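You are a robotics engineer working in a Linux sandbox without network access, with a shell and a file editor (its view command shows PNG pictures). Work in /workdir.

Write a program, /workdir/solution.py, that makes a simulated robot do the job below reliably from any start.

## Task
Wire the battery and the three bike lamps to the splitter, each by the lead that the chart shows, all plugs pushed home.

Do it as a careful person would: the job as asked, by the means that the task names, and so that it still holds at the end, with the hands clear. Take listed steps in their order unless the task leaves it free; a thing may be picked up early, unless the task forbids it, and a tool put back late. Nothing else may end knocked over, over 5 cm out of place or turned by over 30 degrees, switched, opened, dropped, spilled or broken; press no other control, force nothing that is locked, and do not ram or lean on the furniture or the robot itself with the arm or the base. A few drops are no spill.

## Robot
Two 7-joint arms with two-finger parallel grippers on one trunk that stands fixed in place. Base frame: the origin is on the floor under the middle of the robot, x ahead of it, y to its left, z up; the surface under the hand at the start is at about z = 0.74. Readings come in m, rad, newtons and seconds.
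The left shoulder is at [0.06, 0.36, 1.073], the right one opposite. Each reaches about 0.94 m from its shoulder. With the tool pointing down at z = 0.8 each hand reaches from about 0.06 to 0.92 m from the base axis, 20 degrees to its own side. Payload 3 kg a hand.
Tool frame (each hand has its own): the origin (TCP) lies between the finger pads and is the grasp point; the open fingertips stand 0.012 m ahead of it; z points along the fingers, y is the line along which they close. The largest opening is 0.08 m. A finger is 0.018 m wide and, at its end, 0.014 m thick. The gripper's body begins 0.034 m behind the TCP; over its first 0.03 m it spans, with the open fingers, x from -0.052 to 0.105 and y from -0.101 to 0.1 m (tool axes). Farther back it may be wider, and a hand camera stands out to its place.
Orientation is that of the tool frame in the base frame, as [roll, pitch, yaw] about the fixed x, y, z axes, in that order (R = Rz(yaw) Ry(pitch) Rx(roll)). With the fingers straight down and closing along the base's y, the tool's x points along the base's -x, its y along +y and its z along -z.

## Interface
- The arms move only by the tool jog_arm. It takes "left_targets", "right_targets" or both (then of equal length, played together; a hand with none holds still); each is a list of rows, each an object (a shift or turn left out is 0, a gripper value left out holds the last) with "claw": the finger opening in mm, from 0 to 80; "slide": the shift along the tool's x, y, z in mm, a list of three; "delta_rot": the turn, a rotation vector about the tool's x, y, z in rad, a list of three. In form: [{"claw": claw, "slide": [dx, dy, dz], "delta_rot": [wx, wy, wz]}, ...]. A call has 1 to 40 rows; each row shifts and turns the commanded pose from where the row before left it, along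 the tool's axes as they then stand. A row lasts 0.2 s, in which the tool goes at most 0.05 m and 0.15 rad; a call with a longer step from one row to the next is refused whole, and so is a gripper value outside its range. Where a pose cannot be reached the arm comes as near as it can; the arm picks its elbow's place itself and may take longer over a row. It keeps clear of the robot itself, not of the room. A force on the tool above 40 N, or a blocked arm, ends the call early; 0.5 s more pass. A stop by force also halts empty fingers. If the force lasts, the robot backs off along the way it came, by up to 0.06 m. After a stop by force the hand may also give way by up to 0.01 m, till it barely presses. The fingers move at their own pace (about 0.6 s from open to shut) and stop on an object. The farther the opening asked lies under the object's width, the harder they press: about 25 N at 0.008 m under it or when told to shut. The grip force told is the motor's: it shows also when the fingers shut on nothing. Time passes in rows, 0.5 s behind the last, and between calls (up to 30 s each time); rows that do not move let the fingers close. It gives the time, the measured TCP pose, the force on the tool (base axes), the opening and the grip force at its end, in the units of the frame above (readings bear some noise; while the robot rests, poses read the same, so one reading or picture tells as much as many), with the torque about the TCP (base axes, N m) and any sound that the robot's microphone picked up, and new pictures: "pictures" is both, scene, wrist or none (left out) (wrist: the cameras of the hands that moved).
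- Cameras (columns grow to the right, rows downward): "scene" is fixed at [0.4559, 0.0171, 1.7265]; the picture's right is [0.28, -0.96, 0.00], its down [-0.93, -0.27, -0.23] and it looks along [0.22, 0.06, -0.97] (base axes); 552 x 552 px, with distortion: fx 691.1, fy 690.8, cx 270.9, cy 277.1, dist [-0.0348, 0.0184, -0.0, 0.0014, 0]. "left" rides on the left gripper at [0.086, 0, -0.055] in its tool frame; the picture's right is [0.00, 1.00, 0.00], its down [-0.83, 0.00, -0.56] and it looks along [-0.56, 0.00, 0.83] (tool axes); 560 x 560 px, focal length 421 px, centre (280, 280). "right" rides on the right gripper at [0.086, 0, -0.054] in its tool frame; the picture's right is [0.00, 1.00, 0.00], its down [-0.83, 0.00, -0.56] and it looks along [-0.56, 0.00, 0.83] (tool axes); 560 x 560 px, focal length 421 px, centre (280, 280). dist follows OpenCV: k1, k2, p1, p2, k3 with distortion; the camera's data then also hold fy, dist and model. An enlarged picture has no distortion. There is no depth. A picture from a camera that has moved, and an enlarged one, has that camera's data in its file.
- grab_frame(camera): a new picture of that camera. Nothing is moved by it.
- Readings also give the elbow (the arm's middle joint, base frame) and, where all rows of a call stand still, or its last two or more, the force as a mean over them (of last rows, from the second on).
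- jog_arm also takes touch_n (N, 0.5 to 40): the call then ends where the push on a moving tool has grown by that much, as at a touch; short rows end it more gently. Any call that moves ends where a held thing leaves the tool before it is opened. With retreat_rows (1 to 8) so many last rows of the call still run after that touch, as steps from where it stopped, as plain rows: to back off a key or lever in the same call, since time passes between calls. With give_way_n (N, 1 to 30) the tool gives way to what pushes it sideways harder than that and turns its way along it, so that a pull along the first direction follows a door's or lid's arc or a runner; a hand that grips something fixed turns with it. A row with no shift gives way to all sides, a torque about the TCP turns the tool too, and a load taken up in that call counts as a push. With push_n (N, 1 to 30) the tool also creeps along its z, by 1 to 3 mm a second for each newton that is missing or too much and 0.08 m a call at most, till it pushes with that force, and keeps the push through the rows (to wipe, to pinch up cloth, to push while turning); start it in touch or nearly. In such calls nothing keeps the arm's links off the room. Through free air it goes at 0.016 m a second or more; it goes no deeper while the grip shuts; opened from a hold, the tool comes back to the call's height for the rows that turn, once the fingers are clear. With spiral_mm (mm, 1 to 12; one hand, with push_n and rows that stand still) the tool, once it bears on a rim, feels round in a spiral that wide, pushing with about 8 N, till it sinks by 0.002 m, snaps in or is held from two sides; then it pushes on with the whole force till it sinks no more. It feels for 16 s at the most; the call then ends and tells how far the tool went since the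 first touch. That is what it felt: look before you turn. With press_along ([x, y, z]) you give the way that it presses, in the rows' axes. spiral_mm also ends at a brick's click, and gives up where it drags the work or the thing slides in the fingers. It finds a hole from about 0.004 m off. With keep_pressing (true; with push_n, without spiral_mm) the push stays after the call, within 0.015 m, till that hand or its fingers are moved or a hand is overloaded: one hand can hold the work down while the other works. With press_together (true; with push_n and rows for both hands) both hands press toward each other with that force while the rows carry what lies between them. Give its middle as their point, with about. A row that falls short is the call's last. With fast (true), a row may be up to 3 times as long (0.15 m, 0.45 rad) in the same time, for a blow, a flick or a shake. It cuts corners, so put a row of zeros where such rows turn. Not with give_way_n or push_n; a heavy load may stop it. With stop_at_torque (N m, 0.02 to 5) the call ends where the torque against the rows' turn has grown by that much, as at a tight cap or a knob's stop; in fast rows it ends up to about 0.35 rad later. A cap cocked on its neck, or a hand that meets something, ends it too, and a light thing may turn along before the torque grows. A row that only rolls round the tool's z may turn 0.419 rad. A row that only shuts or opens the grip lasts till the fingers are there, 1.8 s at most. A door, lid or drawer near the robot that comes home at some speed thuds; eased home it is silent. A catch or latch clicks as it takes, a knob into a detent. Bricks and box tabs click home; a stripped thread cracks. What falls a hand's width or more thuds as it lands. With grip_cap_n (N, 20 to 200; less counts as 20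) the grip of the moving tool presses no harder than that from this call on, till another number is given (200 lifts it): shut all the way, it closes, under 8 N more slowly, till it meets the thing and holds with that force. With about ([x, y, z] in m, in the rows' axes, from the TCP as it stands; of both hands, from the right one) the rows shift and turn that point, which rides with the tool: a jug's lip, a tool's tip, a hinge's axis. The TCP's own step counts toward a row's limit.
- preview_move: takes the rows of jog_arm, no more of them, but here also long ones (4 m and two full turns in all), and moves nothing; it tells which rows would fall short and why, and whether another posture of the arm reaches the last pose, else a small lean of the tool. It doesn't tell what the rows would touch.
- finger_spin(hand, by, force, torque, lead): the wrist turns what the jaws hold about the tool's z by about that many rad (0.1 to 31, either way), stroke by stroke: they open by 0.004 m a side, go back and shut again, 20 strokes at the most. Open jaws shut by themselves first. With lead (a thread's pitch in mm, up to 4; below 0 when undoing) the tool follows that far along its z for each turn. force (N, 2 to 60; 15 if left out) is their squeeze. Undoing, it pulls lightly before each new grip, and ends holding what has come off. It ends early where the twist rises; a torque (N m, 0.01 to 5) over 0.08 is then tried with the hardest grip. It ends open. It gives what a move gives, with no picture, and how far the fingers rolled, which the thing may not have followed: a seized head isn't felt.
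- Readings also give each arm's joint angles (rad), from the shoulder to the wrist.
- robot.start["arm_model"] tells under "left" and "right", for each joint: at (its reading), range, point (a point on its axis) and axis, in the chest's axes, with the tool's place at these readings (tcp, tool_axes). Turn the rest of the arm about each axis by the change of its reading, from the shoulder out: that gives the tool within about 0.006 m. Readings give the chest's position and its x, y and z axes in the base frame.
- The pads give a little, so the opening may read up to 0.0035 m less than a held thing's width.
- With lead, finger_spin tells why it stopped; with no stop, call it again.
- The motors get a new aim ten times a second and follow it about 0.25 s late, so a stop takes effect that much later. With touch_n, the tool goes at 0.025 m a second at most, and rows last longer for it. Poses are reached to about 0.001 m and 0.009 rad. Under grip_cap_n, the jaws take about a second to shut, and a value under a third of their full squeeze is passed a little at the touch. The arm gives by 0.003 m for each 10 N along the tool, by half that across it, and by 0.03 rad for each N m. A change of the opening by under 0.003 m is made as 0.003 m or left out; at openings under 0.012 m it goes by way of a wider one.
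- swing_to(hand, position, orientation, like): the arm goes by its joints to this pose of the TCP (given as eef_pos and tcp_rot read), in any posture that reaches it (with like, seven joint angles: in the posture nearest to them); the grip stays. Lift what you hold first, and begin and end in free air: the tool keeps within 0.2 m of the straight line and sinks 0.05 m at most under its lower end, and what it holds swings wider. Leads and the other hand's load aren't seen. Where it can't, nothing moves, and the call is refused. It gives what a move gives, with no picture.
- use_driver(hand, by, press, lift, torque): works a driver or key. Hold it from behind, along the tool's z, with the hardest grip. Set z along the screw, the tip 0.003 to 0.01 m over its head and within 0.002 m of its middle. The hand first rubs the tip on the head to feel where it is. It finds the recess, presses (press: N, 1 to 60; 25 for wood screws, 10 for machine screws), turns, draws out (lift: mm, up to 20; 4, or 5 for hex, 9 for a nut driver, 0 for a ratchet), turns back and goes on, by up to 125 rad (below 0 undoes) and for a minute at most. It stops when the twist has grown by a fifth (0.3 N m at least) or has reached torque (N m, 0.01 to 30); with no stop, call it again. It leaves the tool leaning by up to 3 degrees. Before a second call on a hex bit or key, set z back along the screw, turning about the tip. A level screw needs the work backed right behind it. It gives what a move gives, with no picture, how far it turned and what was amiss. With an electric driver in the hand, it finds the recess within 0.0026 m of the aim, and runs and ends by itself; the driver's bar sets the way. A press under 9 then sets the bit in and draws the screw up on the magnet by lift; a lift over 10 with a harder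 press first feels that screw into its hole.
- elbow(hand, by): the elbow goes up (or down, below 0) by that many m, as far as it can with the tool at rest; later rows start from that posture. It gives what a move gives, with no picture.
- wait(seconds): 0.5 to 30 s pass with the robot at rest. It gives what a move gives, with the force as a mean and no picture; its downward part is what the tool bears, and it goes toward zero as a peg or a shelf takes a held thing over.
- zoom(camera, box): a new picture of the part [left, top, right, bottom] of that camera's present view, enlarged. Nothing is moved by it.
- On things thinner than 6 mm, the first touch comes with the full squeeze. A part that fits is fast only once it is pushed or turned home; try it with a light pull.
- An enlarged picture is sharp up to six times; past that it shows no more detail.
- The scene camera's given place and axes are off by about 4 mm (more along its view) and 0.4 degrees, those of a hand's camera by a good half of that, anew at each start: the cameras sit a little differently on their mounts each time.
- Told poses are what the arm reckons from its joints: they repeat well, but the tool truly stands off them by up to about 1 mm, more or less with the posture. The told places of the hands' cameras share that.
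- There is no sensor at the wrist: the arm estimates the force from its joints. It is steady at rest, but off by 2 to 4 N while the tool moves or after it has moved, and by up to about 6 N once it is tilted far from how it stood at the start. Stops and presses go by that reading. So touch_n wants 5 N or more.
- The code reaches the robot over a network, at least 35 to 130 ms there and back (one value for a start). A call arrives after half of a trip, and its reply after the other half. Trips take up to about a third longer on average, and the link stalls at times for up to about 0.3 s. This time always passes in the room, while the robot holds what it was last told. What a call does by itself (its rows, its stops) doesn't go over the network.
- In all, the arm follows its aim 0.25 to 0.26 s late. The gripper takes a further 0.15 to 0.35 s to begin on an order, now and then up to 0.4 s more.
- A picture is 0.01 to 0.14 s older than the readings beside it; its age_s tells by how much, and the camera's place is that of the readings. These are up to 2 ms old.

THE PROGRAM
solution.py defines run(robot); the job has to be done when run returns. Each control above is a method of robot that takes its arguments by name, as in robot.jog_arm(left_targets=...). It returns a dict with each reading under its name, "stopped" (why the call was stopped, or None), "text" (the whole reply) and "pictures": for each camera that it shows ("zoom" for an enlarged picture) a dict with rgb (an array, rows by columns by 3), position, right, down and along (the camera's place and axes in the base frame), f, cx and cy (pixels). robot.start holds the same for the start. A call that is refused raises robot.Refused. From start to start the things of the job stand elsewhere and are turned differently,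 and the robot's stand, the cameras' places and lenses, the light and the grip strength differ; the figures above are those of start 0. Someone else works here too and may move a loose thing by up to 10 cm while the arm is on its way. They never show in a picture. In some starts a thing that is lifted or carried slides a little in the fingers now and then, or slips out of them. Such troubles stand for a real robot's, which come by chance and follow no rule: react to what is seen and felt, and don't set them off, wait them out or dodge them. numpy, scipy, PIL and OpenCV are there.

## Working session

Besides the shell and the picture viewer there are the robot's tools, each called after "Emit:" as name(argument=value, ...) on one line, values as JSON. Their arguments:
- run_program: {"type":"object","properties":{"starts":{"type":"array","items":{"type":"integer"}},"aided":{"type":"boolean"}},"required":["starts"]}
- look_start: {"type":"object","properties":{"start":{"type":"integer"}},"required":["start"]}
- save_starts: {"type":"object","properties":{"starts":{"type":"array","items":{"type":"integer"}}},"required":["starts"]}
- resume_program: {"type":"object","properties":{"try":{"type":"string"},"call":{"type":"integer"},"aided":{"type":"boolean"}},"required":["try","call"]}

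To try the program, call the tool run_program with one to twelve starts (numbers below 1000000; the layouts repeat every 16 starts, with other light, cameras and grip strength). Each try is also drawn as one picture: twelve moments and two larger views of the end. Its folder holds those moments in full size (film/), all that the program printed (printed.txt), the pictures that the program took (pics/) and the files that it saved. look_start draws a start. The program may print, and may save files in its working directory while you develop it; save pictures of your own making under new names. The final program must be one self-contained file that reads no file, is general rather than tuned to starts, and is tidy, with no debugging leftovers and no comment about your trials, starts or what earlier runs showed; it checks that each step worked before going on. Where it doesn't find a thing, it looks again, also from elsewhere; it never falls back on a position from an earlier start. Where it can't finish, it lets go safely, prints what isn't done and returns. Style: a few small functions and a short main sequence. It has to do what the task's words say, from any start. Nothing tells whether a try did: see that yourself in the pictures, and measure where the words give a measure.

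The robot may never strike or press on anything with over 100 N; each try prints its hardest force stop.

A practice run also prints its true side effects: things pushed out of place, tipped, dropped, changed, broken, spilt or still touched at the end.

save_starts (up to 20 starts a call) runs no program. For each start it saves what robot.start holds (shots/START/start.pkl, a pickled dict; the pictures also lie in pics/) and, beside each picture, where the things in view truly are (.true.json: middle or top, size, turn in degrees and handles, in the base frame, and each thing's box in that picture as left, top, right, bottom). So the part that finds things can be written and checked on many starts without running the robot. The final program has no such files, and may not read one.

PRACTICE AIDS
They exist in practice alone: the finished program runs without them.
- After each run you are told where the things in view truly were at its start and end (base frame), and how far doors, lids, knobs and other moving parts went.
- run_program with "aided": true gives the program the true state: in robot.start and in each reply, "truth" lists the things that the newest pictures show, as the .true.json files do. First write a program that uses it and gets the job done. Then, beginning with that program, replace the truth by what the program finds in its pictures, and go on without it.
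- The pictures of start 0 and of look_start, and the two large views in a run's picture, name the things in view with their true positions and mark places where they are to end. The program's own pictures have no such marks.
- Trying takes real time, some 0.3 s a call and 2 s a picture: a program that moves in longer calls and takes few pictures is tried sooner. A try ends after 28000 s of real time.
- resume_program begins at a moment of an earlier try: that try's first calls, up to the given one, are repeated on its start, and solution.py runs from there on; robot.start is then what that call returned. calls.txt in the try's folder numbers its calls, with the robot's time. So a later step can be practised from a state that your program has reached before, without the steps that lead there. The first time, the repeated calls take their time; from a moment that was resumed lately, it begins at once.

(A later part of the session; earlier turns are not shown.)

```bash
cd /workdir && ls && ls dev runs && wc -l dev/main.py && cat dev/main.py
```

```text
dev
pics
runs
shots
solution.py
start0
dev:
calib.py
dbg.py
e_ins.py
e_probe.py
exlib.py
geo.py
ins.py
main.py
main_v1.py
mont.py
nv.py
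p1.py
p2.py
p3.py
rect.py
rl.py
stops.py
sum.sh
t1.py
t2.py
t3.py
t4.py
t5.py
t6.py
t7.py
t8.py

runs:
002_start0
003_start0
004_start1
004_start2
004_start3
004_start5
004_start6
004_start9
005_start0
005_start1
005_start2
005_start3
006_start15
007_start0
007_start1
007_start2
007_start3
008_start1
008_start15
009_start1
010_start4
010_start5
010_start6
010_start7
707 dev/main.py
"""Wires the battery and the three lamps to the splitter.

The hand is too wide to come down on a plug near the units, so the leads are first laid out in
lanes in front of the board. Then each lead is plugged in, and all plugs are checked by eye.
Once the board is found, all is reckoned in its frame: the origin is on the table under the middle
of the splitter's face, x points into the face and y to the left. A pose is (x, y, z, yaw, tilt).
"""
from collections import namedtuple

import cv2
import numpy as np
from scipy import ndimage, optimize
from scipy.spatial.transform import Rotation

SIDE = {'left': 1, 'right': -1}
SOCKETS = {'battery': 0.212, 'tail lamp': 0.128, 'TAIL': 0.057, 'IN': 0.019,
           'HELMET': -0.019, 'BAR': -0.057, 'bar lamp': -0.133, 'helmet lamp': -0.212}
CHART = {'red': ('IN', 'battery'), 'yellow': ('TAIL', 'tail lamp'),
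         'blue': ('BAR', 'bar lamp'), 'white': ('HELMET', 'helmet lamp')}
SOCKET_Z = 0.042
PLUG_RADIUS, PLUG_HALF, PIN = 0.0065, 0.013, 0.009
CABLE_RADIUS, LEAD_LENGTH = 0.00225, 0.40
FINGERTIP, FINGER_ROOM, REACH = 0.012, 0.004, 0.79
FIRST = 10
EASY = 0.05  # the cost of a move, reckoned in metres of cable, up to which a grip counts as clean
PAD_EDGES = [((8.6, 9.0, 7.5), (8.8, 9.1, -4.5), (0, 1, 0)),  # mm: two ends, and the way out of the pad
             ((7.3, 7.8, -6.0), (-6.7, 7.7, -5.9), (0, 1, 0)),
             ((-8.15, 1.5, -5.9), (-8.15, 6.5, -5.9), (-0.6, 0, -0.8)),
             ((7.3, 2.0, 11.1), (7.3, 7.0, 11.1), (0.6, 0, 0.8))]
GRID = np.stack(np.meshgrid(np.arange(-0.36, -0.0065, 0.001), np.arange(-0.42, 0.52, 0.001), 0.004,
                            indexing='ij'), -1)[:, :, 0]

Plug = namedtuple('Plug', 'colour at heading')  # heading is None where only the cable's end is seen
Table = namedtuple('Table', 'plugs seated paint clutter bulky front')
Move = namedtuple('Move', 'cost skill hand pose plug goal')


class Trouble(Exception):
    """A step did not go as planned."""


def note(*words):
    pass


# ---------------------------------------------------------------- geometry and pictures

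def direction(heading, pitch=0.0):
    return np.array([np.cos(heading) * np.cos(pitch), np.sin(heading) * np.cos(pitch), np.sin(pitch)])


def tool_axes(yaw, tilt):
    return Rotation.from_euler('yz', [np.pi - tilt, yaw]).as_matrix()


def wrist_yaw(hand, yaw):
    """The same heading, counted within the turn that this wrist has."""
    middle = -SIDE[hand] * np.radians(58)
    return (yaw - middle + np.pi) % (2 * np.pi) - np.pi + middle


def climb(score, start, steps, tolerance=0.03):
    """The nearby maximum of score, and its value."""
    simplex = np.vstack([np.zeros(len(steps)), np.eye(len(steps))])
    best = optimize.minimize(lambda p: -score(start + p * steps), simplex[0], method='Nelder-Mead',
                             options={'initial_simplex': simplex, 'xatol': tolerance, 'fatol': np.inf})
    return start + best.x * steps, -best.fun


def lattice(*ranges):
    return np.stack(np.meshgrid(*ranges), -1).reshape(-1, len(ranges))


class View:
    """A picture, with its camera moved by shift and placed in the frame (origin, axes)."""

    def __init__(self, picture, origin, axes, shift):
        told = np.array([picture['right'], picture['down'], picture['along']])
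        self.axes = told @ axes
        self.eye = (picture['position'] + shift @ told - origin) @ axes
        self.f, self.centre = picture['f'], np.array([picture['cx'], picture['cy']]) - 0.5
        self.rgb = picture['rgb'].astype(np.float32)

    def sample(self, image, points):
        """The image's values where these points appear; nan outside it."""
        local = (points - self.eye) @ self.axes.T
        pixels = (self.centre + self.f * local[..., :2] / np.maximum(local[..., 2:], 1e-3)).astype(np.float32)
        values = cv2.remap(image, pixels.reshape(-1, *pixels.shape[-2:]), None, cv2.INTER_LINEAR, borderValue=np.nan)
        return values.reshape(points.shape[:-1])

    def shade(self, blur):
        return cv2.GaussianBlur(np.log(self.rgb.mean(axis=2) + 10), (0, 0), blur)

    def table_colour(self):
        red, green, blue = np.moveaxis(self.rgb, -1, 0)
        return np.median(self.rgb[(green > 1.15 * red) & (green > 1.05 * blue) & (green > 30)], axis=0)

    def masks(self, table_colour):
        """Where each colour shows, judged against the table's own colour."""
        image = cv2.GaussianBlur(self.rgb, (0, 0), 0.7) / table_colour + 0.02
        level = image[..., 1]
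        warm, cool = image[..., 0] / level, image[..., 2] / level
        masks = {'red': (warm > 2.2) & (cool > 0.8) & (cool < 1.6),
                 'yellow': (warm > 1.3) & (warm < 2.3) & (cool < 0.52),
                 'blue': (warm < 1.2) & (cool > 1.7),
                 'white': (warm > 1.14) & (warm < 1.6) & (cool > 0.95) & (cool < 1.45) & (level > 0.9),
                 'black': (warm > 1.1) & (warm < 1.9) & (cool > 0.95) & (cool < 1.7) & (level < 0.5),
                 'table': (abs(warm - 1) < 0.13) & (abs(cool - 1) < 0.16)}
        return {name: mask.astype(np.float32) for name, mask in masks.items()}


# ---------------------------------------------------------------- the robot

class Arms:
    """The robot, with its poses and pictures given in the board's frame, and what it has done so far."""

    def __init__(self, robot):
        self.robot, self.reply = robot, robot.start
        self.origin, self.axes = np.zeros(3), np.eye(3)
        self.shift = {hand: np.zeros(3) for hand in SIDE}
        self.table_colour, self.plugged, self.tried = {}, set(), []

    def tool(self, hand):
        return (np.array(self.reply[hand + '_eef_pos']),
                Rotation.from_euler('xyz', self.reply[hand + '_tcp_rot']).as_matrix())

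    def pose(self, hand):
        at, axes = self.tool(hand)
        axes = self.axes.T @ axes
        yaw = wrist_yaw(hand, np.arctan2(-axes[0, 1], axes[1, 1]))
        return np.r_[(at - self.origin) @ self.axes, yaw, np.arcsin(-axes[2, 0])]

    def gap(self, hand):
        return self.reply[hand + '_finger_gap']

    def view(self, hand):
        return View(self.reply['pictures'][hand], self.origin, self.axes, self.shift[hand])

    def stretch(self, hand, *points):
        """How far the farthest of these points is from the shoulder, along the floor."""
        shoulder = (np.array([0.06, 0.36 * SIDE[hand], 0]) - self.origin) @ self.axes
        return np.max(np.broadcast_arrays(*(np.linalg.norm((point - shoulder)[..., :2], axis=-1) for point in points)), axis=0)

    def rows(self, hand, path, step, start=None):
        rows, last = [], self.pose(hand) if start is None else start
        axes = self.axes.T @ self.tool(hand)[1] if start is None else tool_axes(*start[3:])
        for goal in np.array(path, float):
            count = 1 + int(max(np.linalg.norm((goal - last)[:3]) / step, np.linalg.norm((goal - last)[3:]) / 0.135))
            for pose in np.linspace(last, goal, count + 1)[1:]:
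                turned = tool_axes(*pose[3:])
                rows.append({'slide': ((pose - last)[:3] @ axes * 1000).tolist(),
                             'delta_rot': Rotation.from_matrix(axes.T @ turned).as_rotvec().tolist()})
                last, axes = pose, turned
        return rows

    def jog(self, rows, **options):
        try:
            self.reply = self.robot.jog_arm(**{hand + '_targets': own for hand, own in rows.items()}, **options)
        except self.robot.Refused as refusal:
            raise Trouble(refusal)
        return self.reply['stopped']

    def move(self, paths, step=0.04, opening=None, look=False):
        """Takes each hand through its poses; opening goes to the first hand."""
        rows = {hand: self.rows(hand, path, step) for hand, path in paths.items()}
        count = max(len(own) for own in rows.values())
        rows = {hand: own + [{}] * (count - len(own)) for hand, own in rows.items()}
        if opening is not None:
            rows[next(iter(rows))][0]['claw'] = opening * 1000
        for first in range(0, count, 40):
            pictures = 'wrist' if look and first + 40 >= count else 'none'
            if self.jog({hand: own[first:first + 40] for hand, own in rows.items()}, pictures=pictures):
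                raise Trouble(self.reply['stopped'])
        for hand, path in paths.items():
            miss = self.pose(hand) - path[-1]
            if np.linalg.norm(miss[:3]) > 0.005 or np.linalg.norm(miss[3:]) > 0.05:
                raise Trouble(f'the {hand} hand fell short')

    def grip(self, hand, opening, **options):
        self.jog({hand: [{'claw': opening * 1000}]}, **options)

    def lower(self, hand, pose, beyond=0.0):
        """Creeps down to the pose or so far beyond it, and backs off from a touch; gives how far above it that was."""
        near = at_height(pose, pose[2] + 0.006)
        rows = self.rows(hand, [near], 0.0025) + self.rows(hand, [at_height(pose, pose[2] - beyond)], 0.0009, near)
        touched = self.jog({hand: rows}, touch_n=6)
        above = self.pose(hand)[2] - pose[2]
        if touched:
            self.jog({hand: [{'slide': [0, 0, -1]}]})
        return above


def at_height(pose, z):
    return np.r_[pose[:2], z, pose[3:]]


def aside(hand):
    """The path that takes the other hand out of this one's way."""
    other = 'right' if hand == 'left' else 'left'
    return {other: [(-0.22, 0.5 * SIDE[other], 0.3, 0, 0)]}


# ---------------------------------------------------------------- finding the board

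def camera_shift(arms, hand):
    """How far the hand's camera sits off its told place, from where it sees the finger pads."""
    view = View(arms.reply['pictures'][hand], *arms.tool(hand), np.zeros(3))
    edges = np.vstack([np.linspace(a, b, 12) for a, b, _ in PAD_EDGES]) / 1000 + (0, arms.gap(hand) / 2, 0)
    out = 0.0003 * np.repeat([edge[2] for edge in PAD_EDGES], 12, axis=0)
    inside, outside = (np.vstack([points, points * (1, -1, 1)]) for points in (edges - out, edges + out))

    def contrast(shade, shift):
        step = view.sample(shade, outside - shift) - view.sample(shade, inside - shift)
        return np.nan_to_num(np.clip(step, -0.2, 0.6)).mean(axis=-1)

    shifts, sharp = lattice(*[np.arange(-0.0077, 0.008, 0.0007)] * 3), view.shade(0.8)
    rough = shifts[contrast(view.shade(2.0), shifts[:, None]).argmax()]
    return view.axes @ climb(lambda shift: contrast(sharp, shift), rough, [0.0004] * 3)[0]


def face_contrast(view, shade, boards, sockets, light, darks):
    """For boards (x, y, z, yaw): how much brighter the spots 'light' round each socket are than 'darks'."""
    x, y, z, yaw = np.moveaxis(boards[..., None, :], -1, 0)

    def brightness(spots):
        across, up = np.add.outer(sockets, spots[:, 0]).ravel(), np.tile(spots[:, 1], len(sockets))
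        return view.sample(shade, np.stack([x - np.sin(yaw) * across, y + np.cos(yaw) * across, z + SOCKET_Z + up], -1))

    step = brightness(light) - np.max([brightness(dark) for dark in darks], axis=0)
    return np.nan_to_num(0.7 * np.tanh(np.maximum(step, -0.3) / 0.7)).mean(axis=-1)


def search_labels(views, table_z):
    """The board's rough place, from its row of white labels."""
    light, *darks = (lattice(np.linspace(-0.015, 0.015, 5), up) for up in (0.016, 0.002, -0.016, 0.027))
    sockets, shades, best = np.array(list(SOCKETS.values())), [view.shade(2.0) for view in views], (-1, None)
    for yaw in np.radians(np.arange(-12, 12.1, 1.5)):
        boards = lattice(np.arange(0.5, 0.9, 0.005), np.arange(-0.25, 0.3, 0.008), table_z, yaw)
        scores = sum(face_contrast(v, s, boards, sockets, light, darks) for v, s in zip(views, shades))
        best = max(best, (scores.max(), tuple(boards[scores.argmax()])))
    return np.array(best[1]), best[0]


def fit_rings(view, board, sockets, free):
    """The board's exact place, from the metal rings of these sockets; free tells which values may change."""
    around = np.linspace(0, 2 * np.pi, 24, endpoint=False)
    light, *darks = (radius * np.c_[np.cos(around), np.sin(around)] for radius in (0.0076, 0.0054, 0.0096))
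    shade, steps = view.shade(1.2), np.multiply(free, (0.0015, 0.002, 0.002, 0.006))

    def score(boards):
        return face_contrast(view, shade, boards, sockets, light, darks)

    boards = board + lattice(*[np.unique(step * np.arange(-4, 5)) for step in steps])
    return climb(score, boards[score(boards).argmax()], steps / 2)


def find_board(arms):
    """Calibrates the hands' cameras and sets the frame on the board."""
    shifts = [[camera_shift(arms, hand) for hand in SIDE]]

    def look(paths):
        arms.move(paths, look=True)
        shifts.append([camera_shift(arms, hand) for hand in SIDE])
        arms.shift = dict(zip(SIDE, np.median(shifts, axis=0)))
        return [arms.view(hand) for hand in SIDE]

    for ahead, apart in ((0.45, 0.2), (0.38, 0.17), (0.52, 0.24)):
        board, score = search_labels(look({hand: [(ahead, apart * side, 1.05, 0, 0)] for hand, side in SIDE.items()}), 0.74)
        if score < 0.25:
            continue
        axes = Rotation.from_euler('z', board[3]).as_matrix()
        views = look({hand: [np.r_[board[:3] + axes @ (-0.13, 0.15 * side, 0.16), board[3], 0.26]] for hand, side in SIDE.items()})
        halves = np.array(list(SOCKETS.values())).reshape(2, 4)
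        fits, scores = zip(*(fit_rings(view, board, half, (1, 1, 1, 1)) for view, half in zip(views, halves)))
        note('board', board, score, fits, scores, arms.shift)
        if min(scores) > 0.15:
            left, right = (fit[:3] + half.mean() * direction(fit[3] + np.pi / 2) for fit, half in zip(fits, halves))
            yaw = np.arctan2(right[0] - left[0], left[1] - right[1])
            arms.origin, arms.axes = (left + right) / 2, Rotation.from_euler('z', yaw).as_matrix()
            return
    raise Trouble('the board was not found')


# ---------------------------------------------------------------- finding the leads

def outline(eye, at, axis, grow):
    """Points on the outline of a plug's body as seen from eye, grown by so much."""
    side = np.cross(axis, at - eye)
    side /= np.linalg.norm(side)
    over = np.cross(axis, side) * np.sign((at - eye) @ axis)
    radius, half = PLUG_RADIUS + grow, PLUG_HALF + grow
    run, front = np.linspace(-0.011, 0.012, 8)[:, None], np.linspace(-1.2, 1.2, 9)[:, None]
    rear = np.c_[[-1.15, -1.0, -0.85, 0.85, 1.0, 1.15]]
    return at + np.vstack([run * axis + radius * side, run * axis - radius * side,
< truncated lines 356-478 >
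..., 0)


def grips(arms, table, skill, plug, goal, at, heading, radius, cost):
    """The ways to grip across the lead at this spot and take it to the goal."""
    for skew in np.radians([0, 10, -10, 20, -20]):
        if hand_fits(arms, np.r_[at, heading + skew]):
            cables, bulk = crowding(table, plug.colour, at, heading + skew, radius)
            hindrance = (0.0006 if skill is carry_plug else 0.003) * cables + 0.005 * bulk + 0.08 * abs(skew)
            for hand, side in SIDE.items():
                yaw, stretch = wrist_yaw(hand, heading + skew), arms.stretch(hand, at, goal)
                if stretch < REACH and -3.75 < side * yaw < 1.85:
                    yield Move(cost + hindrance + 0.01 * stretch, skill, hand, np.r_[at[:2], FINGERTIP, yaw, 0], plug, goal)


def plug_grips(arms, table, skill, plug, goal):
    if plug.heading is not None:
        yield from grips(arms, table, skill, plug, goal, plug.at - 0.002 * direction(plug.heading), plug.heading, PLUG_RADIUS, 0)


def cable_spots(arms, table, plug):
    """Places where the plug's cable lies on the table, each with the heading toward the plug."""
    cells = GRID[table.paint[plug.colour]]
    ends = [(other.at, 0.035) for other in table.plugs[plug.colour] if other.heading is not None]
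    ends += [(socket(name), 0.13) for name in arms.plugged & set(CHART[plug.colour])]
    for cell in cells[np.unique(np.round(cells / 0.008), axis=0, return_index=True)[1]]:
        near = cells[np.linalg.norm(cells - cell, axis=1) < 0.011]
        if len(near) > 50 and all(np.linalg.norm(cell - end) > distance for end, distance in ends):
            at = near.mean(axis=0)
            axis = np.linalg.svd(near - at, full_matrices=False)[2][0]
            axis *= np.sign(axis @ (plug.at - at))
            yield at, np.arctan2(axis[1], axis[0])


def rakes(arms, table, plug, at, radius, cost):
    """The ways to set shut fingers down between the board and this spot of the lead, and draw it forward."""
    goal = np.array([-0.135 if arms.plugged else -0.11, 0.93 * at[1], 0])
    wired = [flat for colour, flat in table.paint.items() if arms.plugged & set(CHART[colour])]
    for behind in (0.016, 0.012, 0.009, 0.006):
        start = np.array([min(at[0] + radius + behind, -0.0205), at[1], 0])
        if goal[0] < at[0] - 0.005 and start[0] - at[0] > 0.003 and at[1] < 0.28 and (
                start[0] < -0.075 or all(abs(SOCKETS[name] - at[1]) > 0.12 for name in arms.plugged)):
            under = covered(table.clutter, patch(start, 0, (-0.005, 0.009), (-0.015, 0.015)))
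            snagged = sum(covered(flat, patch(start, 0, (goal[0] - start[0] - 0.01, 0), (-0.016, 0.016))) for flat in wired)
            hand = min(SIDE, key=lambda hand: arms.stretch(hand, start))
            yield Move(cost + 0.003 * max(under - 8, 0) + 0.001 * snagged + 0.5 * (0.016 - behind), rake, hand,
                       np.r_[start, 0, 0], plug, goal)


def moves(arms, table, plug, place):
    """All moves that get a plug to, or nearer to, this place."""
    yield from plug_grips(arms, table, carry_plug, plug, place)
    if plug.heading is not None:
        yield from rakes(arms, table, plug, plug.at - 0.008 * direction(plug.heading), PLUG_RADIUS, 0.08)
    for at, heading in cable_spots(arms, table, plug):
        distance = np.linalg.norm(at - plug.at)
        yield from grips(arms, table, carry_cable, plug, place, at, heading, CABLE_RADIUS, 0.03 + distance)
        yield from rakes(arms, table, plug, at, CABLE_RADIUS, 0.08 + distance)


def cheapest(arms, options):
    """The best move or None, where each earlier move of its kind at the same spot counts against it."""
    def repeats(move):
        return sum(old.skill is move.skill and np.linalg.norm((old.pose - move.pose)[:2]) < 0.015 for old in arms.tried)

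    return min((move._replace(cost=move.cost + 0.06 * repeats(move)) for move in options), key=lambda move: move.cost, default=None)


# ---------------------------------------------------------------- handling the leads

def rake(arms, move):
    """Draws what lies in front of the move's spot away from the board with shut fingers.

    Near the board the hand leans back to miss the units; it stands up as it goes, so that nothing wedges under it.
    """
    def on_table(x, y, lift):
        tilt = np.interp(x, (-0.062, -0.042, -0.024), (0, 0.24, 0.43))
        return np.array([x, y, FINGERTIP * np.cos(tilt) + 0.009 * np.sin(tilt) + lift, 0, tilt])

    hand, start = move.hand, move.pose[:2]
    arms.move({hand: [on_table(*start, 0.1), on_table(*start, 0.016)], **aside(hand)}, opening=0)
    above = arms.lower(hand, on_table(*start, 0), 0.004)
    note('above', above)
    way = np.linspace(start, move.goal[:2], 12)
    lifts = np.interp(range(len(way)), (0, 2), (above, min(above, 0.0007))) + 0.0012
    arms.move({hand: [on_table(*spot, lift) for spot, lift in zip(way, lifts)]
               + [on_table(*way[-1] + (0.006, 0), lift) for lift in (0.004, 0.025, 0.05)]}, step=0.03)


def pinch(arms, hand, pose, radius, beyond=0.0):
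    """Comes down to the pose, or feels for the table beyond it, and shuts on something of that radius."""
    arms.move({hand: [at_height(pose, 0.026)]}, step=0.02)
    above = arms.lower(hand, pose, beyond)
    note('above', above)
    if above > max(radius - 0.002, 0.002):
        raise Trouble('the fingers came down on something')
    arms.grip(hand, 0, pictures='wrist')
    note('gap', arms.gap(hand))
    if not -0.0036 < arms.gap(hand) - 2 * radius < 0.001:
        raise Trouble('the grip missed')


def pick_plug(arms, move):
    """Looks at the plug from close by and grips it; gives how far the tool is ahead of and above its middle."""
    hand, plug = move.hand, move.plug
    arms.move({hand: [at_height(move.pose, 0.12), at_height(move.pose, 0.065)], **aside(hand)},
              opening=2 * (PLUG_RADIUS + FINGER_ROOM), look=True)
    view = arms.view(hand)
    seen, score = fit_plug(view, view.masks(arms.table_colour[hand]), plug.colour, plug.at, [plug.heading])
    note('hover', (seen.at - plug.at)[:2] * 1000, np.degrees(seen.heading - plug.heading), score)
    pose = move.pose + np.r_[(seen.at - plug.at)[:2], 0.0012, seen.heading - plug.heading, 0]
    if score < 0.5 or np.linalg.norm(seen.at - plug.at) > 0.006 or abs(seen.heading - plug.heading) > 0.2:
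        raise Trouble('the plug is no longer there')
    pinch(arms, hand, pose, PLUG_RADIUS)
    pose = arms.pose(hand)
    return np.array([(pose[:3] - seen.at) @ direction(pose[3]), 0, pose[2] - PLUG_RADIUS])


def within_reach(arms, path, colour, length):
    """The path, drawn in where a lead of this length that is plugged in at its other end would go taut."""
    path = np.array(path, float)
    for name in arms.plugged & set(CHART[colour]):
        mouth = socket(name) - (0.04, 0, 0)
        away = path[:, :3] - mouth
        path[:, :3] = mouth + away * np.minimum(1, max(length - 0.07, 0.1) / np.linalg.norm(away, axis=1))[:, None]
    return path


def let_go(arms, hand):
    arms.grip(hand, max(arms.gap(hand) + 0.008, 0.014))
    pose = arms.pose(hand)
    arms.move({hand: [at_height(pose, max(pose[2], 0.11))]})


def lay_down(arms, move, overhang):
    """Lays the held lead down so that its plug, overhang beyond the fingers, points outward at the goal."""
    hand, (x, y, _) = move.hand, move.goal
    side, height = np.sign(y), 0.055 + min(overhang, 0.1)
    above = np.array([x, y - side * min(overhang, 0.025), height, wrist_yaw(hand, side * np.pi / 2), 0])
    down = np.array([x, y - side * overhang, FINGERTIP + 0.003, above[3], 0])
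    path = within_reach(arms, [at_height(arms.pose(hand), height), above, down], move.plug.colour, LEAD_LENGTH - overhang)
    while not hand_fits(arms, path[-1]):
        path[1:, 0] -= 0.005
    arms.move({hand: [*path[:-1], at_height(path[-1], 0.028)]}, step=0.025)
    arms.lower(hand, path[-1])
    let_go(arms, hand)


def carry_plug(arms, move):
    pick_plug(arms, move)
    lay_down(arms, move, 0)


def carry_cable(arms, move):
    arms.move({move.hand: [at_height(move.pose, 0.12), at_height(move.pose, 0.065)], **aside(move.hand)},
              opening=2 * (CABLE_RADIUS + FINGER_ROOM))
    pinch(arms, move.hand, move.pose, CABLE_RADIUS, 0.004)
    lay_down(arms, move, np.linalg.norm((move.pose[:3] - move.plug.at)[:2]))


def push_home(arms, hand, ready):
    """Pushes the held plug in from the ready pose; tells whether it snapped home.

    The grip slides under a hard push, so a plug that sticks half way is pushed on from behind its shoulder.
    """
    arms.move({hand: [ready]}, step=0.01)
    arms.jog({hand: [{}] * 3}, push_n=FIRST, spiral_mm=6, press_along=[-1, 0, 0])
    note('pushed', 1, (arms.pose(hand) - ready) * 1000, 'snap' in arms.reply['text'], arms.reply['stopped'][30:70])
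    if 'snap' not in arms.reply['text'] and arms.pose(hand)[0] > ready[0] + 0.007:
        arms.grip(hand, 0.017)
        arms.move({hand: [np.r_[-0.042, arms.pose(hand)[1], ready[2:]]]}, step=0.006, look=True)
        arms.grip(hand, 0, pictures='wrist')
        arms.jog({hand: [{}] * 12}, push_n=26, press_along=[-1, 0, 0], pictures='wrist')
        note('pushed', 2, arms.pose(hand) * 1000, 'snap' in arms.reply['text'], arms.gap(hand), arms.reply['stopped'])
    return 'snap' in arms.reply['text']


def plug_in(arms, move):
    """Carries a plug to the socket at the goal, aims by the socket's ring and pushes it home."""
    hand, name = move.hand, min(SOCKETS, key=lambda name: abs(SOCKETS[name] - move.goal[1]))
    ready = np.r_[move.goal + pick_plug(arms, move) + (-PLUG_HALF - PIN - 0.003, 0, 0.0007), 0, 0]
    start, back = arms.pose(hand), np.array([0.018, 0, 0, 0, 0])
    turned = np.array([start[0] - 0.01, 0.75 * start[1] + 0.25 * ready[1], 0.12, 0.3 * start[3], 0])
    path = [at_height(start, 0.055), turned, ready + (-0.03, 0, 0.05, 0, 0), ready - back]
    arms.move({hand: within_reach(arms, path, move.plug.colour, LEAD_LENGTH)}, step=0.025, look=True)
    offset, score = fit_rings(arms.view(hand), np.zeros(4), [SOCKETS[name]], (0, 0.3, 0.3, 0))
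    note('ring', name, offset[1:3] * 1000, score)
    if score > 0.2:
        ready[1] += offset[1]
    if not push_home(arms, hand, ready):
        arms.move({hand: [arms.pose(hand) - back]}, step=0.005)
        raise Trouble(f'the {move.plug.colour} plug did not go into {name}')
    arms.plugged.add(name)
    let_go(arms, hand)


def recover(arms):
    """After trouble: sets down what a hand still holds, away from the board, and lifts the hands."""
    for hand in SIDE:
        pose = arms.pose(hand)
        if arms.reply[hand + '_grasp_force'] > 5 and arms.gap(hand) > 0.001 and pose[2] > 0.02:
            pose[0] = min(pose[0], -0.15)
            arms.move({hand: [at_height(pose, max(pose[2], 0.06)), at_height(pose, 0.028)]}, step=0.02)
            arms.lower(hand, at_height(pose, FINGERTIP + 0.003))
        if pose[2] < 0.2:
            let_go(arms, hand)


def attempt(arms, move):
    """Makes the move, and looks at what came of it."""
    note('move', move)
    arms.tried.append(move)
    try:
        move.skill(arms, move)
    except Trouble as trouble:
        note('trouble', trouble)
        recover(arms)
    return survey(arms)


# ---------------------------------------------------------------- the job

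def lane_moves(arms, table, colour, lane, rank):
    """Moves for those plugs of a lead that are not yet in its lane. The lead of rank 0 need only be within grasp."""
    plugs = table.plugs[colour]
    for plug, other, side in zip(plugs, plugs[::-1], (-1, 1)):
        end = LEAD_LENGTH / 2 + 0.024 * side * (-1) ** rank  # staggered, so that no two plugs lie side by side
        straight = side * other.at[1] + np.sqrt(max(LEAD_LENGTH ** 2 - (other.at[0] - lane) ** 2, 0)) - 0.005
        place = np.array([lane, side * np.clip(straight, end, 0.245), PLUG_RADIUS])
        if rank == 0 and plug.at[0] > lane - 0.016:
            ready = any(move.cost < EASY for move in plug_grips(arms, table, plug_in, plug, place))
        else:
            ready = abs(plug.at[0] - lane) < 0.016 and abs(side * plug.at[1] - end) < 0.018
        if not ready:
            yield from (move._replace(cost=move.cost - 0.07 * rank + 0.1 * plug.at[0]) for move in moves(arms, table, plug, place))


def lay_out(arms):
    """Spreads the leads in lanes clear of the board; gives the colours, the nearest lane first, and the table."""
    table = survey(arms)
    order = sorted(CHART, key=lambda colour: -GRID[table.paint[colour]][:, 0].mean())
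    lanes = np.linspace(-0.122, max(table.front + 0.027, -0.26), len(order))
    for _ in range(26):
        move = cheapest(arms, (move for rank, (colour, lane) in enumerate(zip(order, lanes))
                               for move in lane_moves(arms, table, colour, lane, rank)))
        if move is None:
            break
        table = attempt(arms, move)
    return order, table


def open_place(arms, table, colour, side, target):
    """A place on this side that is clear of the other leads, and from where one hand reaches the target."""
    others = np.any([flat for other, flat in table.paint.items() if other != colour], axis=0)
    room = np.minimum(ndimage.distance_transform_edt(~others) / 1000, 0.04)
    x, y = GRID[..., 0], side * GRID[..., 1]
    too_far = np.min([arms.stretch(hand, GRID, target) for hand in SIDE], axis=0) > REACH - 0.015
    allowed = (x < -0.145) & (x > table.front + 0.027) & (y > 0.1) & (y < 0.245)
    return GRID[allowed][(room - 0.1 * np.hypot(x + 0.15, y - 0.2) - too_far)[allowed].argmax()]


def wiring_move(arms, table, colour):
    """The next move for a lead: its far end goes into the splitter, then its near end into the battery or lamp."""
    free = [name for name in CHART[colour] if name not in arms.plugged]
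    if not free or not table.plugs[colour]:
        return None
    side = np.sign(SOCKETS[CHART[colour][1]]) * (-1 if len(free) == 2 else 1)
    plug = max(table.plugs[colour], key=lambda plug: side * plug.at[1])
    direct = [move._replace(cost=move.cost - EASY) for move in plug_grips(arms, table, plug_in, plug, socket(free[0]))]
    return cheapest(arms, [*direct, *moves(arms, table, plug, open_place(arms, table, colour, side, socket(free[0])))])


def wire(arms, order, table):
    """Plugs the leads in, in this order; a lead that will not go in is taken up again after the others."""
    for colour in order * 3:
        for _ in range(8):
            move = wiring_move(arms, table, colour)
            if move is None:
                break
            table = attempt(arms, move)


def run(robot):
    arms = Arms(robot)
    try:
        find_board(arms)
        wire(arms, *lay_out(arms))
    except Trouble as trouble:
        print('Stopped:', trouble)
    missing = [name for name in SOCKETS if name not in arms.plugged]
    print('Not plugged in: ' + ', '.join(missing) if missing else 'All eight plugs are home.')
```

```bash
cd /workdir && cat dev/dbg.py dev/sum.sh dev/mont.py dev/rl.py dev/ins.py dev/stops.py dev/t8.py
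```

```text
# ---- development wrapper
import pickle as _pickle, traceback as _tb
np.set_printoptions(precision=4, suppress=True, linewidth=200)
_S = {'t': 0, 'n': 0, 'k': 0}
_LOG = []
def _p(p): return f"{p.colour[0]}({p.at[0]*1000:.0f},{p.at[1]*1000:.0f}," + ('?)' if p.heading is None else f"{(np.degrees(p.heading)+180)%360-180:.0f})")
def note(*words):
    if words[0] == 'cover' and (words[3] > 0.85 if words[2] else words[3] < 0.3): return
    if words[0] == 'move':
        m = words[1]
        words = ('move', m.skill.__name__, m.hand[0].upper(), f"c={m.cost:.2f}", _p(m.plug), f"at({m.pose[0]*1000:.0f},{m.pose[1]*1000:.0f},{np.degrees(m.pose[3]):.0f}) to({m.goal[0]*1000:.0f},{m.goal[1]*1000:.0f})")
    words = [f"{w:.4f}" if isinstance(w, (float, np.floating)) else np.round(w, 1) if isinstance(w, np.ndarray) and words[0] != 'board' else w for w in words]
    if words[0] == 'table':
        t = words[1]
        im = np.full(t.clutter.shape + (3,), (60, 100, 60), np.uint8); im[t.clutter] = (20, 20, 20)
        for c, v in (('red', (0, 0, 255)), ('yellow', (0, 230, 255)), ('blue', (255, 120, 0)), ('white', (255, 255, 255))): im[t.paint[c]] = v
        for ps in t.plugs.values():
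            for p in ps:
                a = ((p.at - GRID[0, 0])[:2] * 1000)[::-1]; b = a + (30 * direction(p.heading)[1::-1] if p.heading is not None else 9)
                cv2.line(im, tuple(map(int, a)), tuple(map(int, b)), (255, 0, 255), 1)
        im = im[::-1, ::-1].copy()[:300, 100:840]
        cv2.imwrite(f"map{_S['k']:02d}.png", im)
        words = ('map', _S['k'], ' '.join(_p(p) for ps in t.plugs.values() for p in ps))
        _S['k'] += 1
    with open('notes.txt', 'a') as f: print(f"[{_S['t']:.0f}s #{_S['n']}]", *words, file=f)
class _Spy:
    def __init__(self, robot): self._r = robot; self.start = robot.start; self.Refused = robot.Refused
    def __getattr__(self, name):
        def call(**kw):
            r = getattr(self._r, name)(**kw)
            _S['n'] += 1; _S['t'] = r.get('t', _S['t'])
            _LOG.append((name, kw, {k: (v if k != 'pictures' else {c: {a: b for a, b in p.items() if a != 'rgb'} for c, p in (v or {}).items()}) for k, v in r.items()}))
            return r
        return call
_run, _init = run, Arms.__init__
def _keep(self, robot): _init(self, robot); _S['arms'] = self
Arms.__init__ = _keep
def run(robot):
    try: _run(_Spy(robot))
    except Exception: note(_tb.format_exc()); print('CRASH', _tb.format_exc()[-300:])
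    a = _S['arms']
    _pickle.dump({'log': _LOG, 'origin': a.origin, 'axes': a.axes, 'shift': a.shift, 'table_colour': a.table_colour}, open('log.pkl', 'wb'))
#!/bin/bash
for d in "$@"; do echo "== $d $(grep -o 'move [a-z_]*' $d/notes.txt | sort | uniq -c | awk '{printf "%s:%s ", $3,$1}')"; grep -E 'trouble|look again|cover|\?\)|Traceback|pushed 30|pushed.*False' $d/notes.txt | cut -c1-170; done
import sys,cv2,numpy as np,os
def mont(files,out,cols=3,size=560,flip=True,crop=None):
    ims=[]
    for f in files:
        im=cv2.imread(f) if isinstance(f,str) else f
        if isinstance(f,str) and flip and 'scene' not in f and 'film' not in f and 'map' not in f: im=im[::-1,::-1]
        if crop: im=im[crop[1]:crop[3],crop[0]:crop[2]]
        im=cv2.resize(im,(size,int(size*im.shape[0]/im.shape[1])),interpolation=cv2.INTER_AREA if size<im.shape[1] else cv2.INTER_CUBIC)
        if isinstance(f,str): cv2.putText(im,os.path.basename(f)[:-4],(5,im.shape[0]-8),0,0.6,(0,255,255),2)
        ims.append(im)
    H=max(i.shape[0] for i in ims)
    ims=[np.vstack([i,np.zeros((H-i.shape[0],size,3),np.uint8)]) for i in ims]
    while len(ims)%cols: ims.append(np.zeros_like(ims[0]))
    cv2.imwrite(out,np.vstack([np.hstack(ims[i:i+cols]) for i in range(0,len(ims),cols)]))
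if __name__=='__main__':
    mont(sys.argv[4:],sys.argv[1],int(sys.argv[2]),int(sys.argv[3]))
# load runs offline
import pickle,glob,json,os,cv2,numpy as np
def load(d):
    D=pickle.load(open(d+'/log.pkl','rb'))
    idx={}
    for f in glob.glob(d+'/pics/*.json'):
        if 'true' in f: continue
        j=json.load(open(f)); cam=f.split('_')[-1][:-5]
        if 'position' in j: idx.setdefault(cam,[]).append((int(os.path.basename(f).split('_')[0]),np.array(j['position']),f[:-5]+'.png'))
    for cam in idx: idx[cam].sort(key=lambda e:e[0])
    ptr={c:1 if c!='zoom' else 0 for c in idx}
    for n,kw,r in D['log']:
        for cam,p in (r.get('pictures') or {}).items():
            if cam not in idx: continue
            k=ptr[cam]
            while k<len(idx[cam]) and np.linalg.norm(idx[cam][k][1]-p['position'])>3e-4: k+=1
            if k<len(idx[cam]): p['file']=idx[cam][k][2]; ptr[cam]=k+1
    return D
def pic(p):
    q=dict(p); q['rgb']=cv2.imread(p['file'])[...,::-1].copy(); return q
import sys,pickle,re,numpy as np
from scipy.spatial.transform import Rotation as R
np.set_printoptions(precision=1,suppress=True,linewidth=200)
for d in sys.argv[1:]:
    D=pickle.load(open(d+'/log.pkl','rb')); L=D['log']
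    print(d,'origin',(D['origin']*1000).round(1),'yaw',round(np.degrees(np.arctan2(D['axes'][1,0],D['axes'][0,0])),2))
    def pose(r,h):
        e=R.from_matrix(R.from_euler('xyz',r[h+'_tcp_rot']).as_matrix()@np.diag([-1,1,-1])).as_rotvec()
        return np.r_[(np.array(r[h+'_eef_pos'])-D['origin'])@D['axes']*1000,np.degrees(e)]
    for i,(n,kw,r) in enumerate(L):
        if 'push_n' in kw:
            h='left' if 'left_targets' in kw else 'right'
            a,b=pose(L[i-1][2],h),pose(r,h)
            went=re.findall(r'first touch: (\[.*\])',r['text'])
            print(' ',i+1,h[0],'dt %.1f'%(r['t']-L[i-1][2]['t']),a,'d',b-a,'went',np.array(eval(went[0]))*1000 if went else '','SNAP' if 'snap' in r['text'] else '--', 'j7 %.2f'%r[h+'_joint angles'][6])
import sys,pickle,re,numpy as np
for d in sys.argv[1:]:
    D=pickle.load(open(d+'/log.pkl','rb')); L=D['log']; last=0
    for i,(n,kw,r) in enumerate(L):
        m=re.search(r'stops so far: (\d+)',r.get('text',''))
        if m and int(m.group(1))>last:
            last=int(m.group(1)); h='left' if 'left_targets' in kw else 'right'
            print(d[5:],i+1,[k for k in kw if 'targets' not in k],((np.array(r[h+'_eef_pos'])-D['origin'])*1000).round(1),str(r['stopped'])[:170])
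# offline: replay survey pictures through the planner
import sys,time; sys.path.insert(0,'dev')
import rl,numpy as np
src=open('dev/main.py').read()+open('dev/dbg.py').read().replace("'notes.txt'","'/dev/stdout'").replace('f"map{','f"/tmp/map{')
G={}; exec(src,G)
D=rl.load(sys.argv[1]); L=D['log']
S=[r for n,kw,r in L if len(r.get('pictures') or {})==2 and abs(r['left_eef_pos'][2]-r['right_eef_pos'][2])<0.01 and r['left_eef_pos'][2]>1.0][1:]
class Rb: start=S[0]; Refused=Exception
a=G['Arms'](Rb); a.origin,a.axes,a.shift=D['origin'],D['axes'],D['shift']
a.move=lambda *x,**k:None
for k in map(int,sys.argv[2:]):
    r=dict(S[k]); r['pictures']={h:rl.pic(p) for h,p in r['pictures'].items()}; a.reply=r
    a.plugged=G['look_down'](a,0).seated
    t0=time.time(); table=G['survey'](a); t1=time.time()
    CH=G['CHART']; GRID=G['GRID']
    if not a.plugged:
        order = sorted(CH, key=lambda colour: -GRID[table.paint[colour]][:, 0].mean())
        lanes = np.linspace(-0.122, max(table.front + 0.027, -0.26), len(order))
        for rank,(c,l) in enumerate(zip(order,lanes)):
            m=G['cheapest'](a,G['lane_moves'](a,table,c,l,rank))
            if m: G['note']('move',m)
    else:
        for c in CH:
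            m=G['wiring_move'](a,table,c)
            if m: G['note']('move',m)
    print('plugged',a.plugged,'time',t1-t0,time.time()-t1)
```

```bash
cd /workdir && sed -n 278,410p dev/main.py
```

```text
            yaw = np.arctan2(right[0] - left[0], left[1] - right[1])
            arms.origin, arms.axes = (left + right) / 2, Rotation.from_euler('z', yaw).as_matrix()
            return
    raise Trouble('the board was not found')


# ---------------------------------------------------------------- finding the leads

def outline(eye, at, axis, grow):
    """Points on the outline of a plug's body as seen from eye, grown by so much."""
    side = np.cross(axis, at - eye)
    side /= np.linalg.norm(side)
    over = np.cross(axis, side) * np.sign((at - eye) @ axis)
    radius, half = PLUG_RADIUS + grow, PLUG_HALF + grow
    run, front = np.linspace(-0.011, 0.012, 8)[:, None], np.linspace(-1.2, 1.2, 9)[:, None]
    rear = np.c_[[-1.15, -1.0, -0.85, 0.85, 1.0, 1.15]]
    return at + np.vstack([run * axis + radius * side, run * axis - radius * side,
                           half * axis + radius * (np.sin(front) * side + np.cos(front) * over),
                           (0.0005 - half) * axis + (radius - 0.0005) * (np.sin(rear) * side - np.cos(rear) * over)])


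def fit_plug(view, masks, colour, at, headings):
    """The plug of this colour near that place, and how well it fits (0 to 1)."""
    blur = 0.0007 * view.f / np.linalg.norm(at - view.eye)
    paint, black = (cv2.GaussianBlur(masks[name], (0, 0), blur) for name in (colour, 'black'))

    def score(guess, band):
        middle, axis = np.r_[guess[:2], at[2]], direction(guess[2])
        edge = view.sample(paint, outline(view.eye, middle, axis, -band)) - view.sample(paint, outline(view.eye, middle, axis, band))
        sleeve = view.sample(black, middle - np.outer([0.018, 0.020, 0.022], axis))
        behind, ahead = (view.sample(paint, middle + np.outer([0.026, 0.028, 0.030], way * axis)) for way in (-1, 1))
        return np.nan_to_num(0.7 * edge.mean() + 0.2 * sleeve.mean() + 0.1 * (behind - ahead).mean())

    guesses = sorted((np.r_[at[:2], heading] for heading in headings), key=lambda guess: -score(guess, 0.003))
    rough = max((climb(lambda guess: score(guess, 0.003), start, [0.003, 0.003, 0.15], 0.1) for start in guesses[:4]),
                key=lambda result: result[1])[0]
    fine = climb(lambda guess: score(guess, 0.001), rough, [0.0007, 0.0007, 0.04])[0]
    return Plug(colour, np.r_[fine[:2], at[2]], fine[2]), score(fine, 0.002)


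def loose_plugs(view, masks, colour, flat):
    """Fits a plug wherever the flat map of this colour is too thick for a cable."""
    cores, count = ndimage.label(ndimage.distance_transform_edt(flat) > 4.2)
    cores = [GRID[cores == index + 1] for index in range(count)]
    return [fit_plug(view, masks, colour, np.r_[core.mean(axis=0)[:2], PLUG_RADIUS], np.arange(16) * np.pi / 8)
            for core in cores if 12 < len(core) < 500]


def table_top(green):
    """The map's cells that belong to the table."""
    green = cv2.morphologyEx(green.astype(np.uint8), cv2.MORPH_OPEN, np.ones((9, 9)))
    return cv2.fillConvexPoly(np.zeros_like(green), cv2.convexHull(cv2.findNonZero(green)), 1) > 0


def without_specks(flat):
    blobs, _ = ndimage.label(ndimage.binary_opening(flat, np.ones((2, 2))))
    return (blobs > 0) & (np.bincount(blobs.ravel())[blobs] > 60)


def look_down(arms, nudge):
    """Looks down with both hands: the loose and the seated plugs, and maps of the leads and of all on the table."""
    arms.move({hand: [(-0.125 - nudge, (0.18 + nudge) * side, 0.285 + nudge, 0, -0.26)] for hand, side in SIDE.items()}, look=True)
    views = {hand: arms.view(hand) for hand in SIDE}
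    arms.table_colour = {hand: view.table_colour() for hand, view in views.items()}
    masks = {hand: view.masks(arms.table_colour[hand]) for hand, view in views.items()}
    flat = {hand: {name: views[hand].sample(mask, GRID) for name, mask in masks[hand].items()} for hand in SIDE}
    by_left = np.isnan(flat['right']['table']) | (GRID[..., 1] > 0) & ~np.isnan(flat['left']['table'])
    joined = {name: np.where(by_left, flat['left'][name], flat['right'][name]) > 0.5 for name in flat['left']}
    top = table_top(joined['table'])
    inner = ndimage.binary_erosion(top, iterations=4, border_value=1)
    plugs, seated = {colour: [] for colour in CHART}, set()
    for colour, sockets in CHART.items():
        fits = [fit for hand in SIDE for fit in loose_plugs(views[hand], masks[hand], colour, (flat[hand][colour] > 0.5) & top)]
        for plug, score in sorted(fits, key=lambda fit: -fit[1] + 0.1 * abs(fit[0].at[1])):
            if score > 0.5 and all(np.linalg.norm(plug.at - other.at) > 0.012 for other in plugs[colour]):
                plugs[colour].append(plug)
        for name in sockets:
            body = lattice(np.linspace(-0.023, -0.003, 8), SOCKETS[name] + np.linspace(-0.003, 0.003, 3), SOCKET_Z)
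            cover = max(np.nan_to_num(views[hand].sample(masks[hand][colour], body)).mean() for hand in SIDE)
            if cover > 0.6:
                seated.add(name)
            note('cover', name, name in arms.plugged, cover)
    paint = {colour: without_specks(joined[colour] & inner) for colour in CHART}
    clutter = ~joined['table'] & inner
    bulky = cv2.morphologyEx(clutter.view(np.uint8), cv2.MORPH_OPEN, cv2.getStructuringElement(cv2.MORPH_ELLIPSE, (11, 11))) > 0
    return Table(plugs, seated, paint, clutter, bulky, GRID[top & (abs(GRID[..., 1]) < 0.01), 0].min())


def survey(arms):
    """What lies where now. Looks again where a plug is missing; the cable's end stands in for one that stays hidden."""
    for nudge in (0, 0.03):
        table = look_down(arms, nudge)
        if arms.plugged <= table.seated and all(
                len(table.plugs[colour]) >= len(set(CHART[colour]) - arms.plugged) for colour in CHART):
            break
        note('look again')
    arms.plugged &= table.seated
    for colour, plugs in table.plugs.items():
        cells, loose = GRID[table.paint[colour]], len(set(CHART[colour]) - arms.plugged)
        while len(plugs) < loose and len(cells):
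            ends = [plug.at for plug in plugs] + [socket(name) for name in arms.plugged & set(CHART[colour])]
            apart = np.min([np.linalg.norm(cells - end, axis=1) for end in ends or [cells.mean(axis=0)]], axis=0)
            plugs.append(Plug(colour, cells[apart.argmax()], None))
        plugs[:] = sorted(plugs[:loose], key=lambda plug: plug.at[1])
    note('table', table)
    return table


# ---------------------------------------------------------------- choosing moves

def socket(name):
    return np.array([0, SOCKETS[name], SOCKET_Z])


def patch(at, heading, along, across, step=0.001):
    """Points, so far apart, of a rectangle that lies at this place and heading."""
    local = lattice(*(np.linspace(low, high, 1 + round((high - low) / step)) for low, high in (along, across)))
    return at[:2] + local @ np.array([direction(heading)[:2], direction(heading + np.pi / 2)[:2]])


def covered(flat, points):
    """How many of the points fall on set cells of a map."""
    return int(ndimage.map_coordinates(flat.view(np.uint8), (points - GRID[0, 0, :2]).T * 1000, order=0).sum())


def hand_fits(arms, pose):
    """Whether the upright hand's body and camera, down at the table, miss the units and the plugs in them."""
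    body = np.vstack([patch(pose, pose[3], (-0.032, 0.032), (-0.104, 0.104), 0.01),
                      patch(pose, pose[3], (-0.106, 0.053), (-0.03, 0.03), 0.01)])
    return body[:, 0].max() < -0.003 and not any(
        np.any((body[:, 0] > -0.036) & (abs(body[:, 1] - SOCKETS[name]) < 0.012)) for name in arms.plugged)
```

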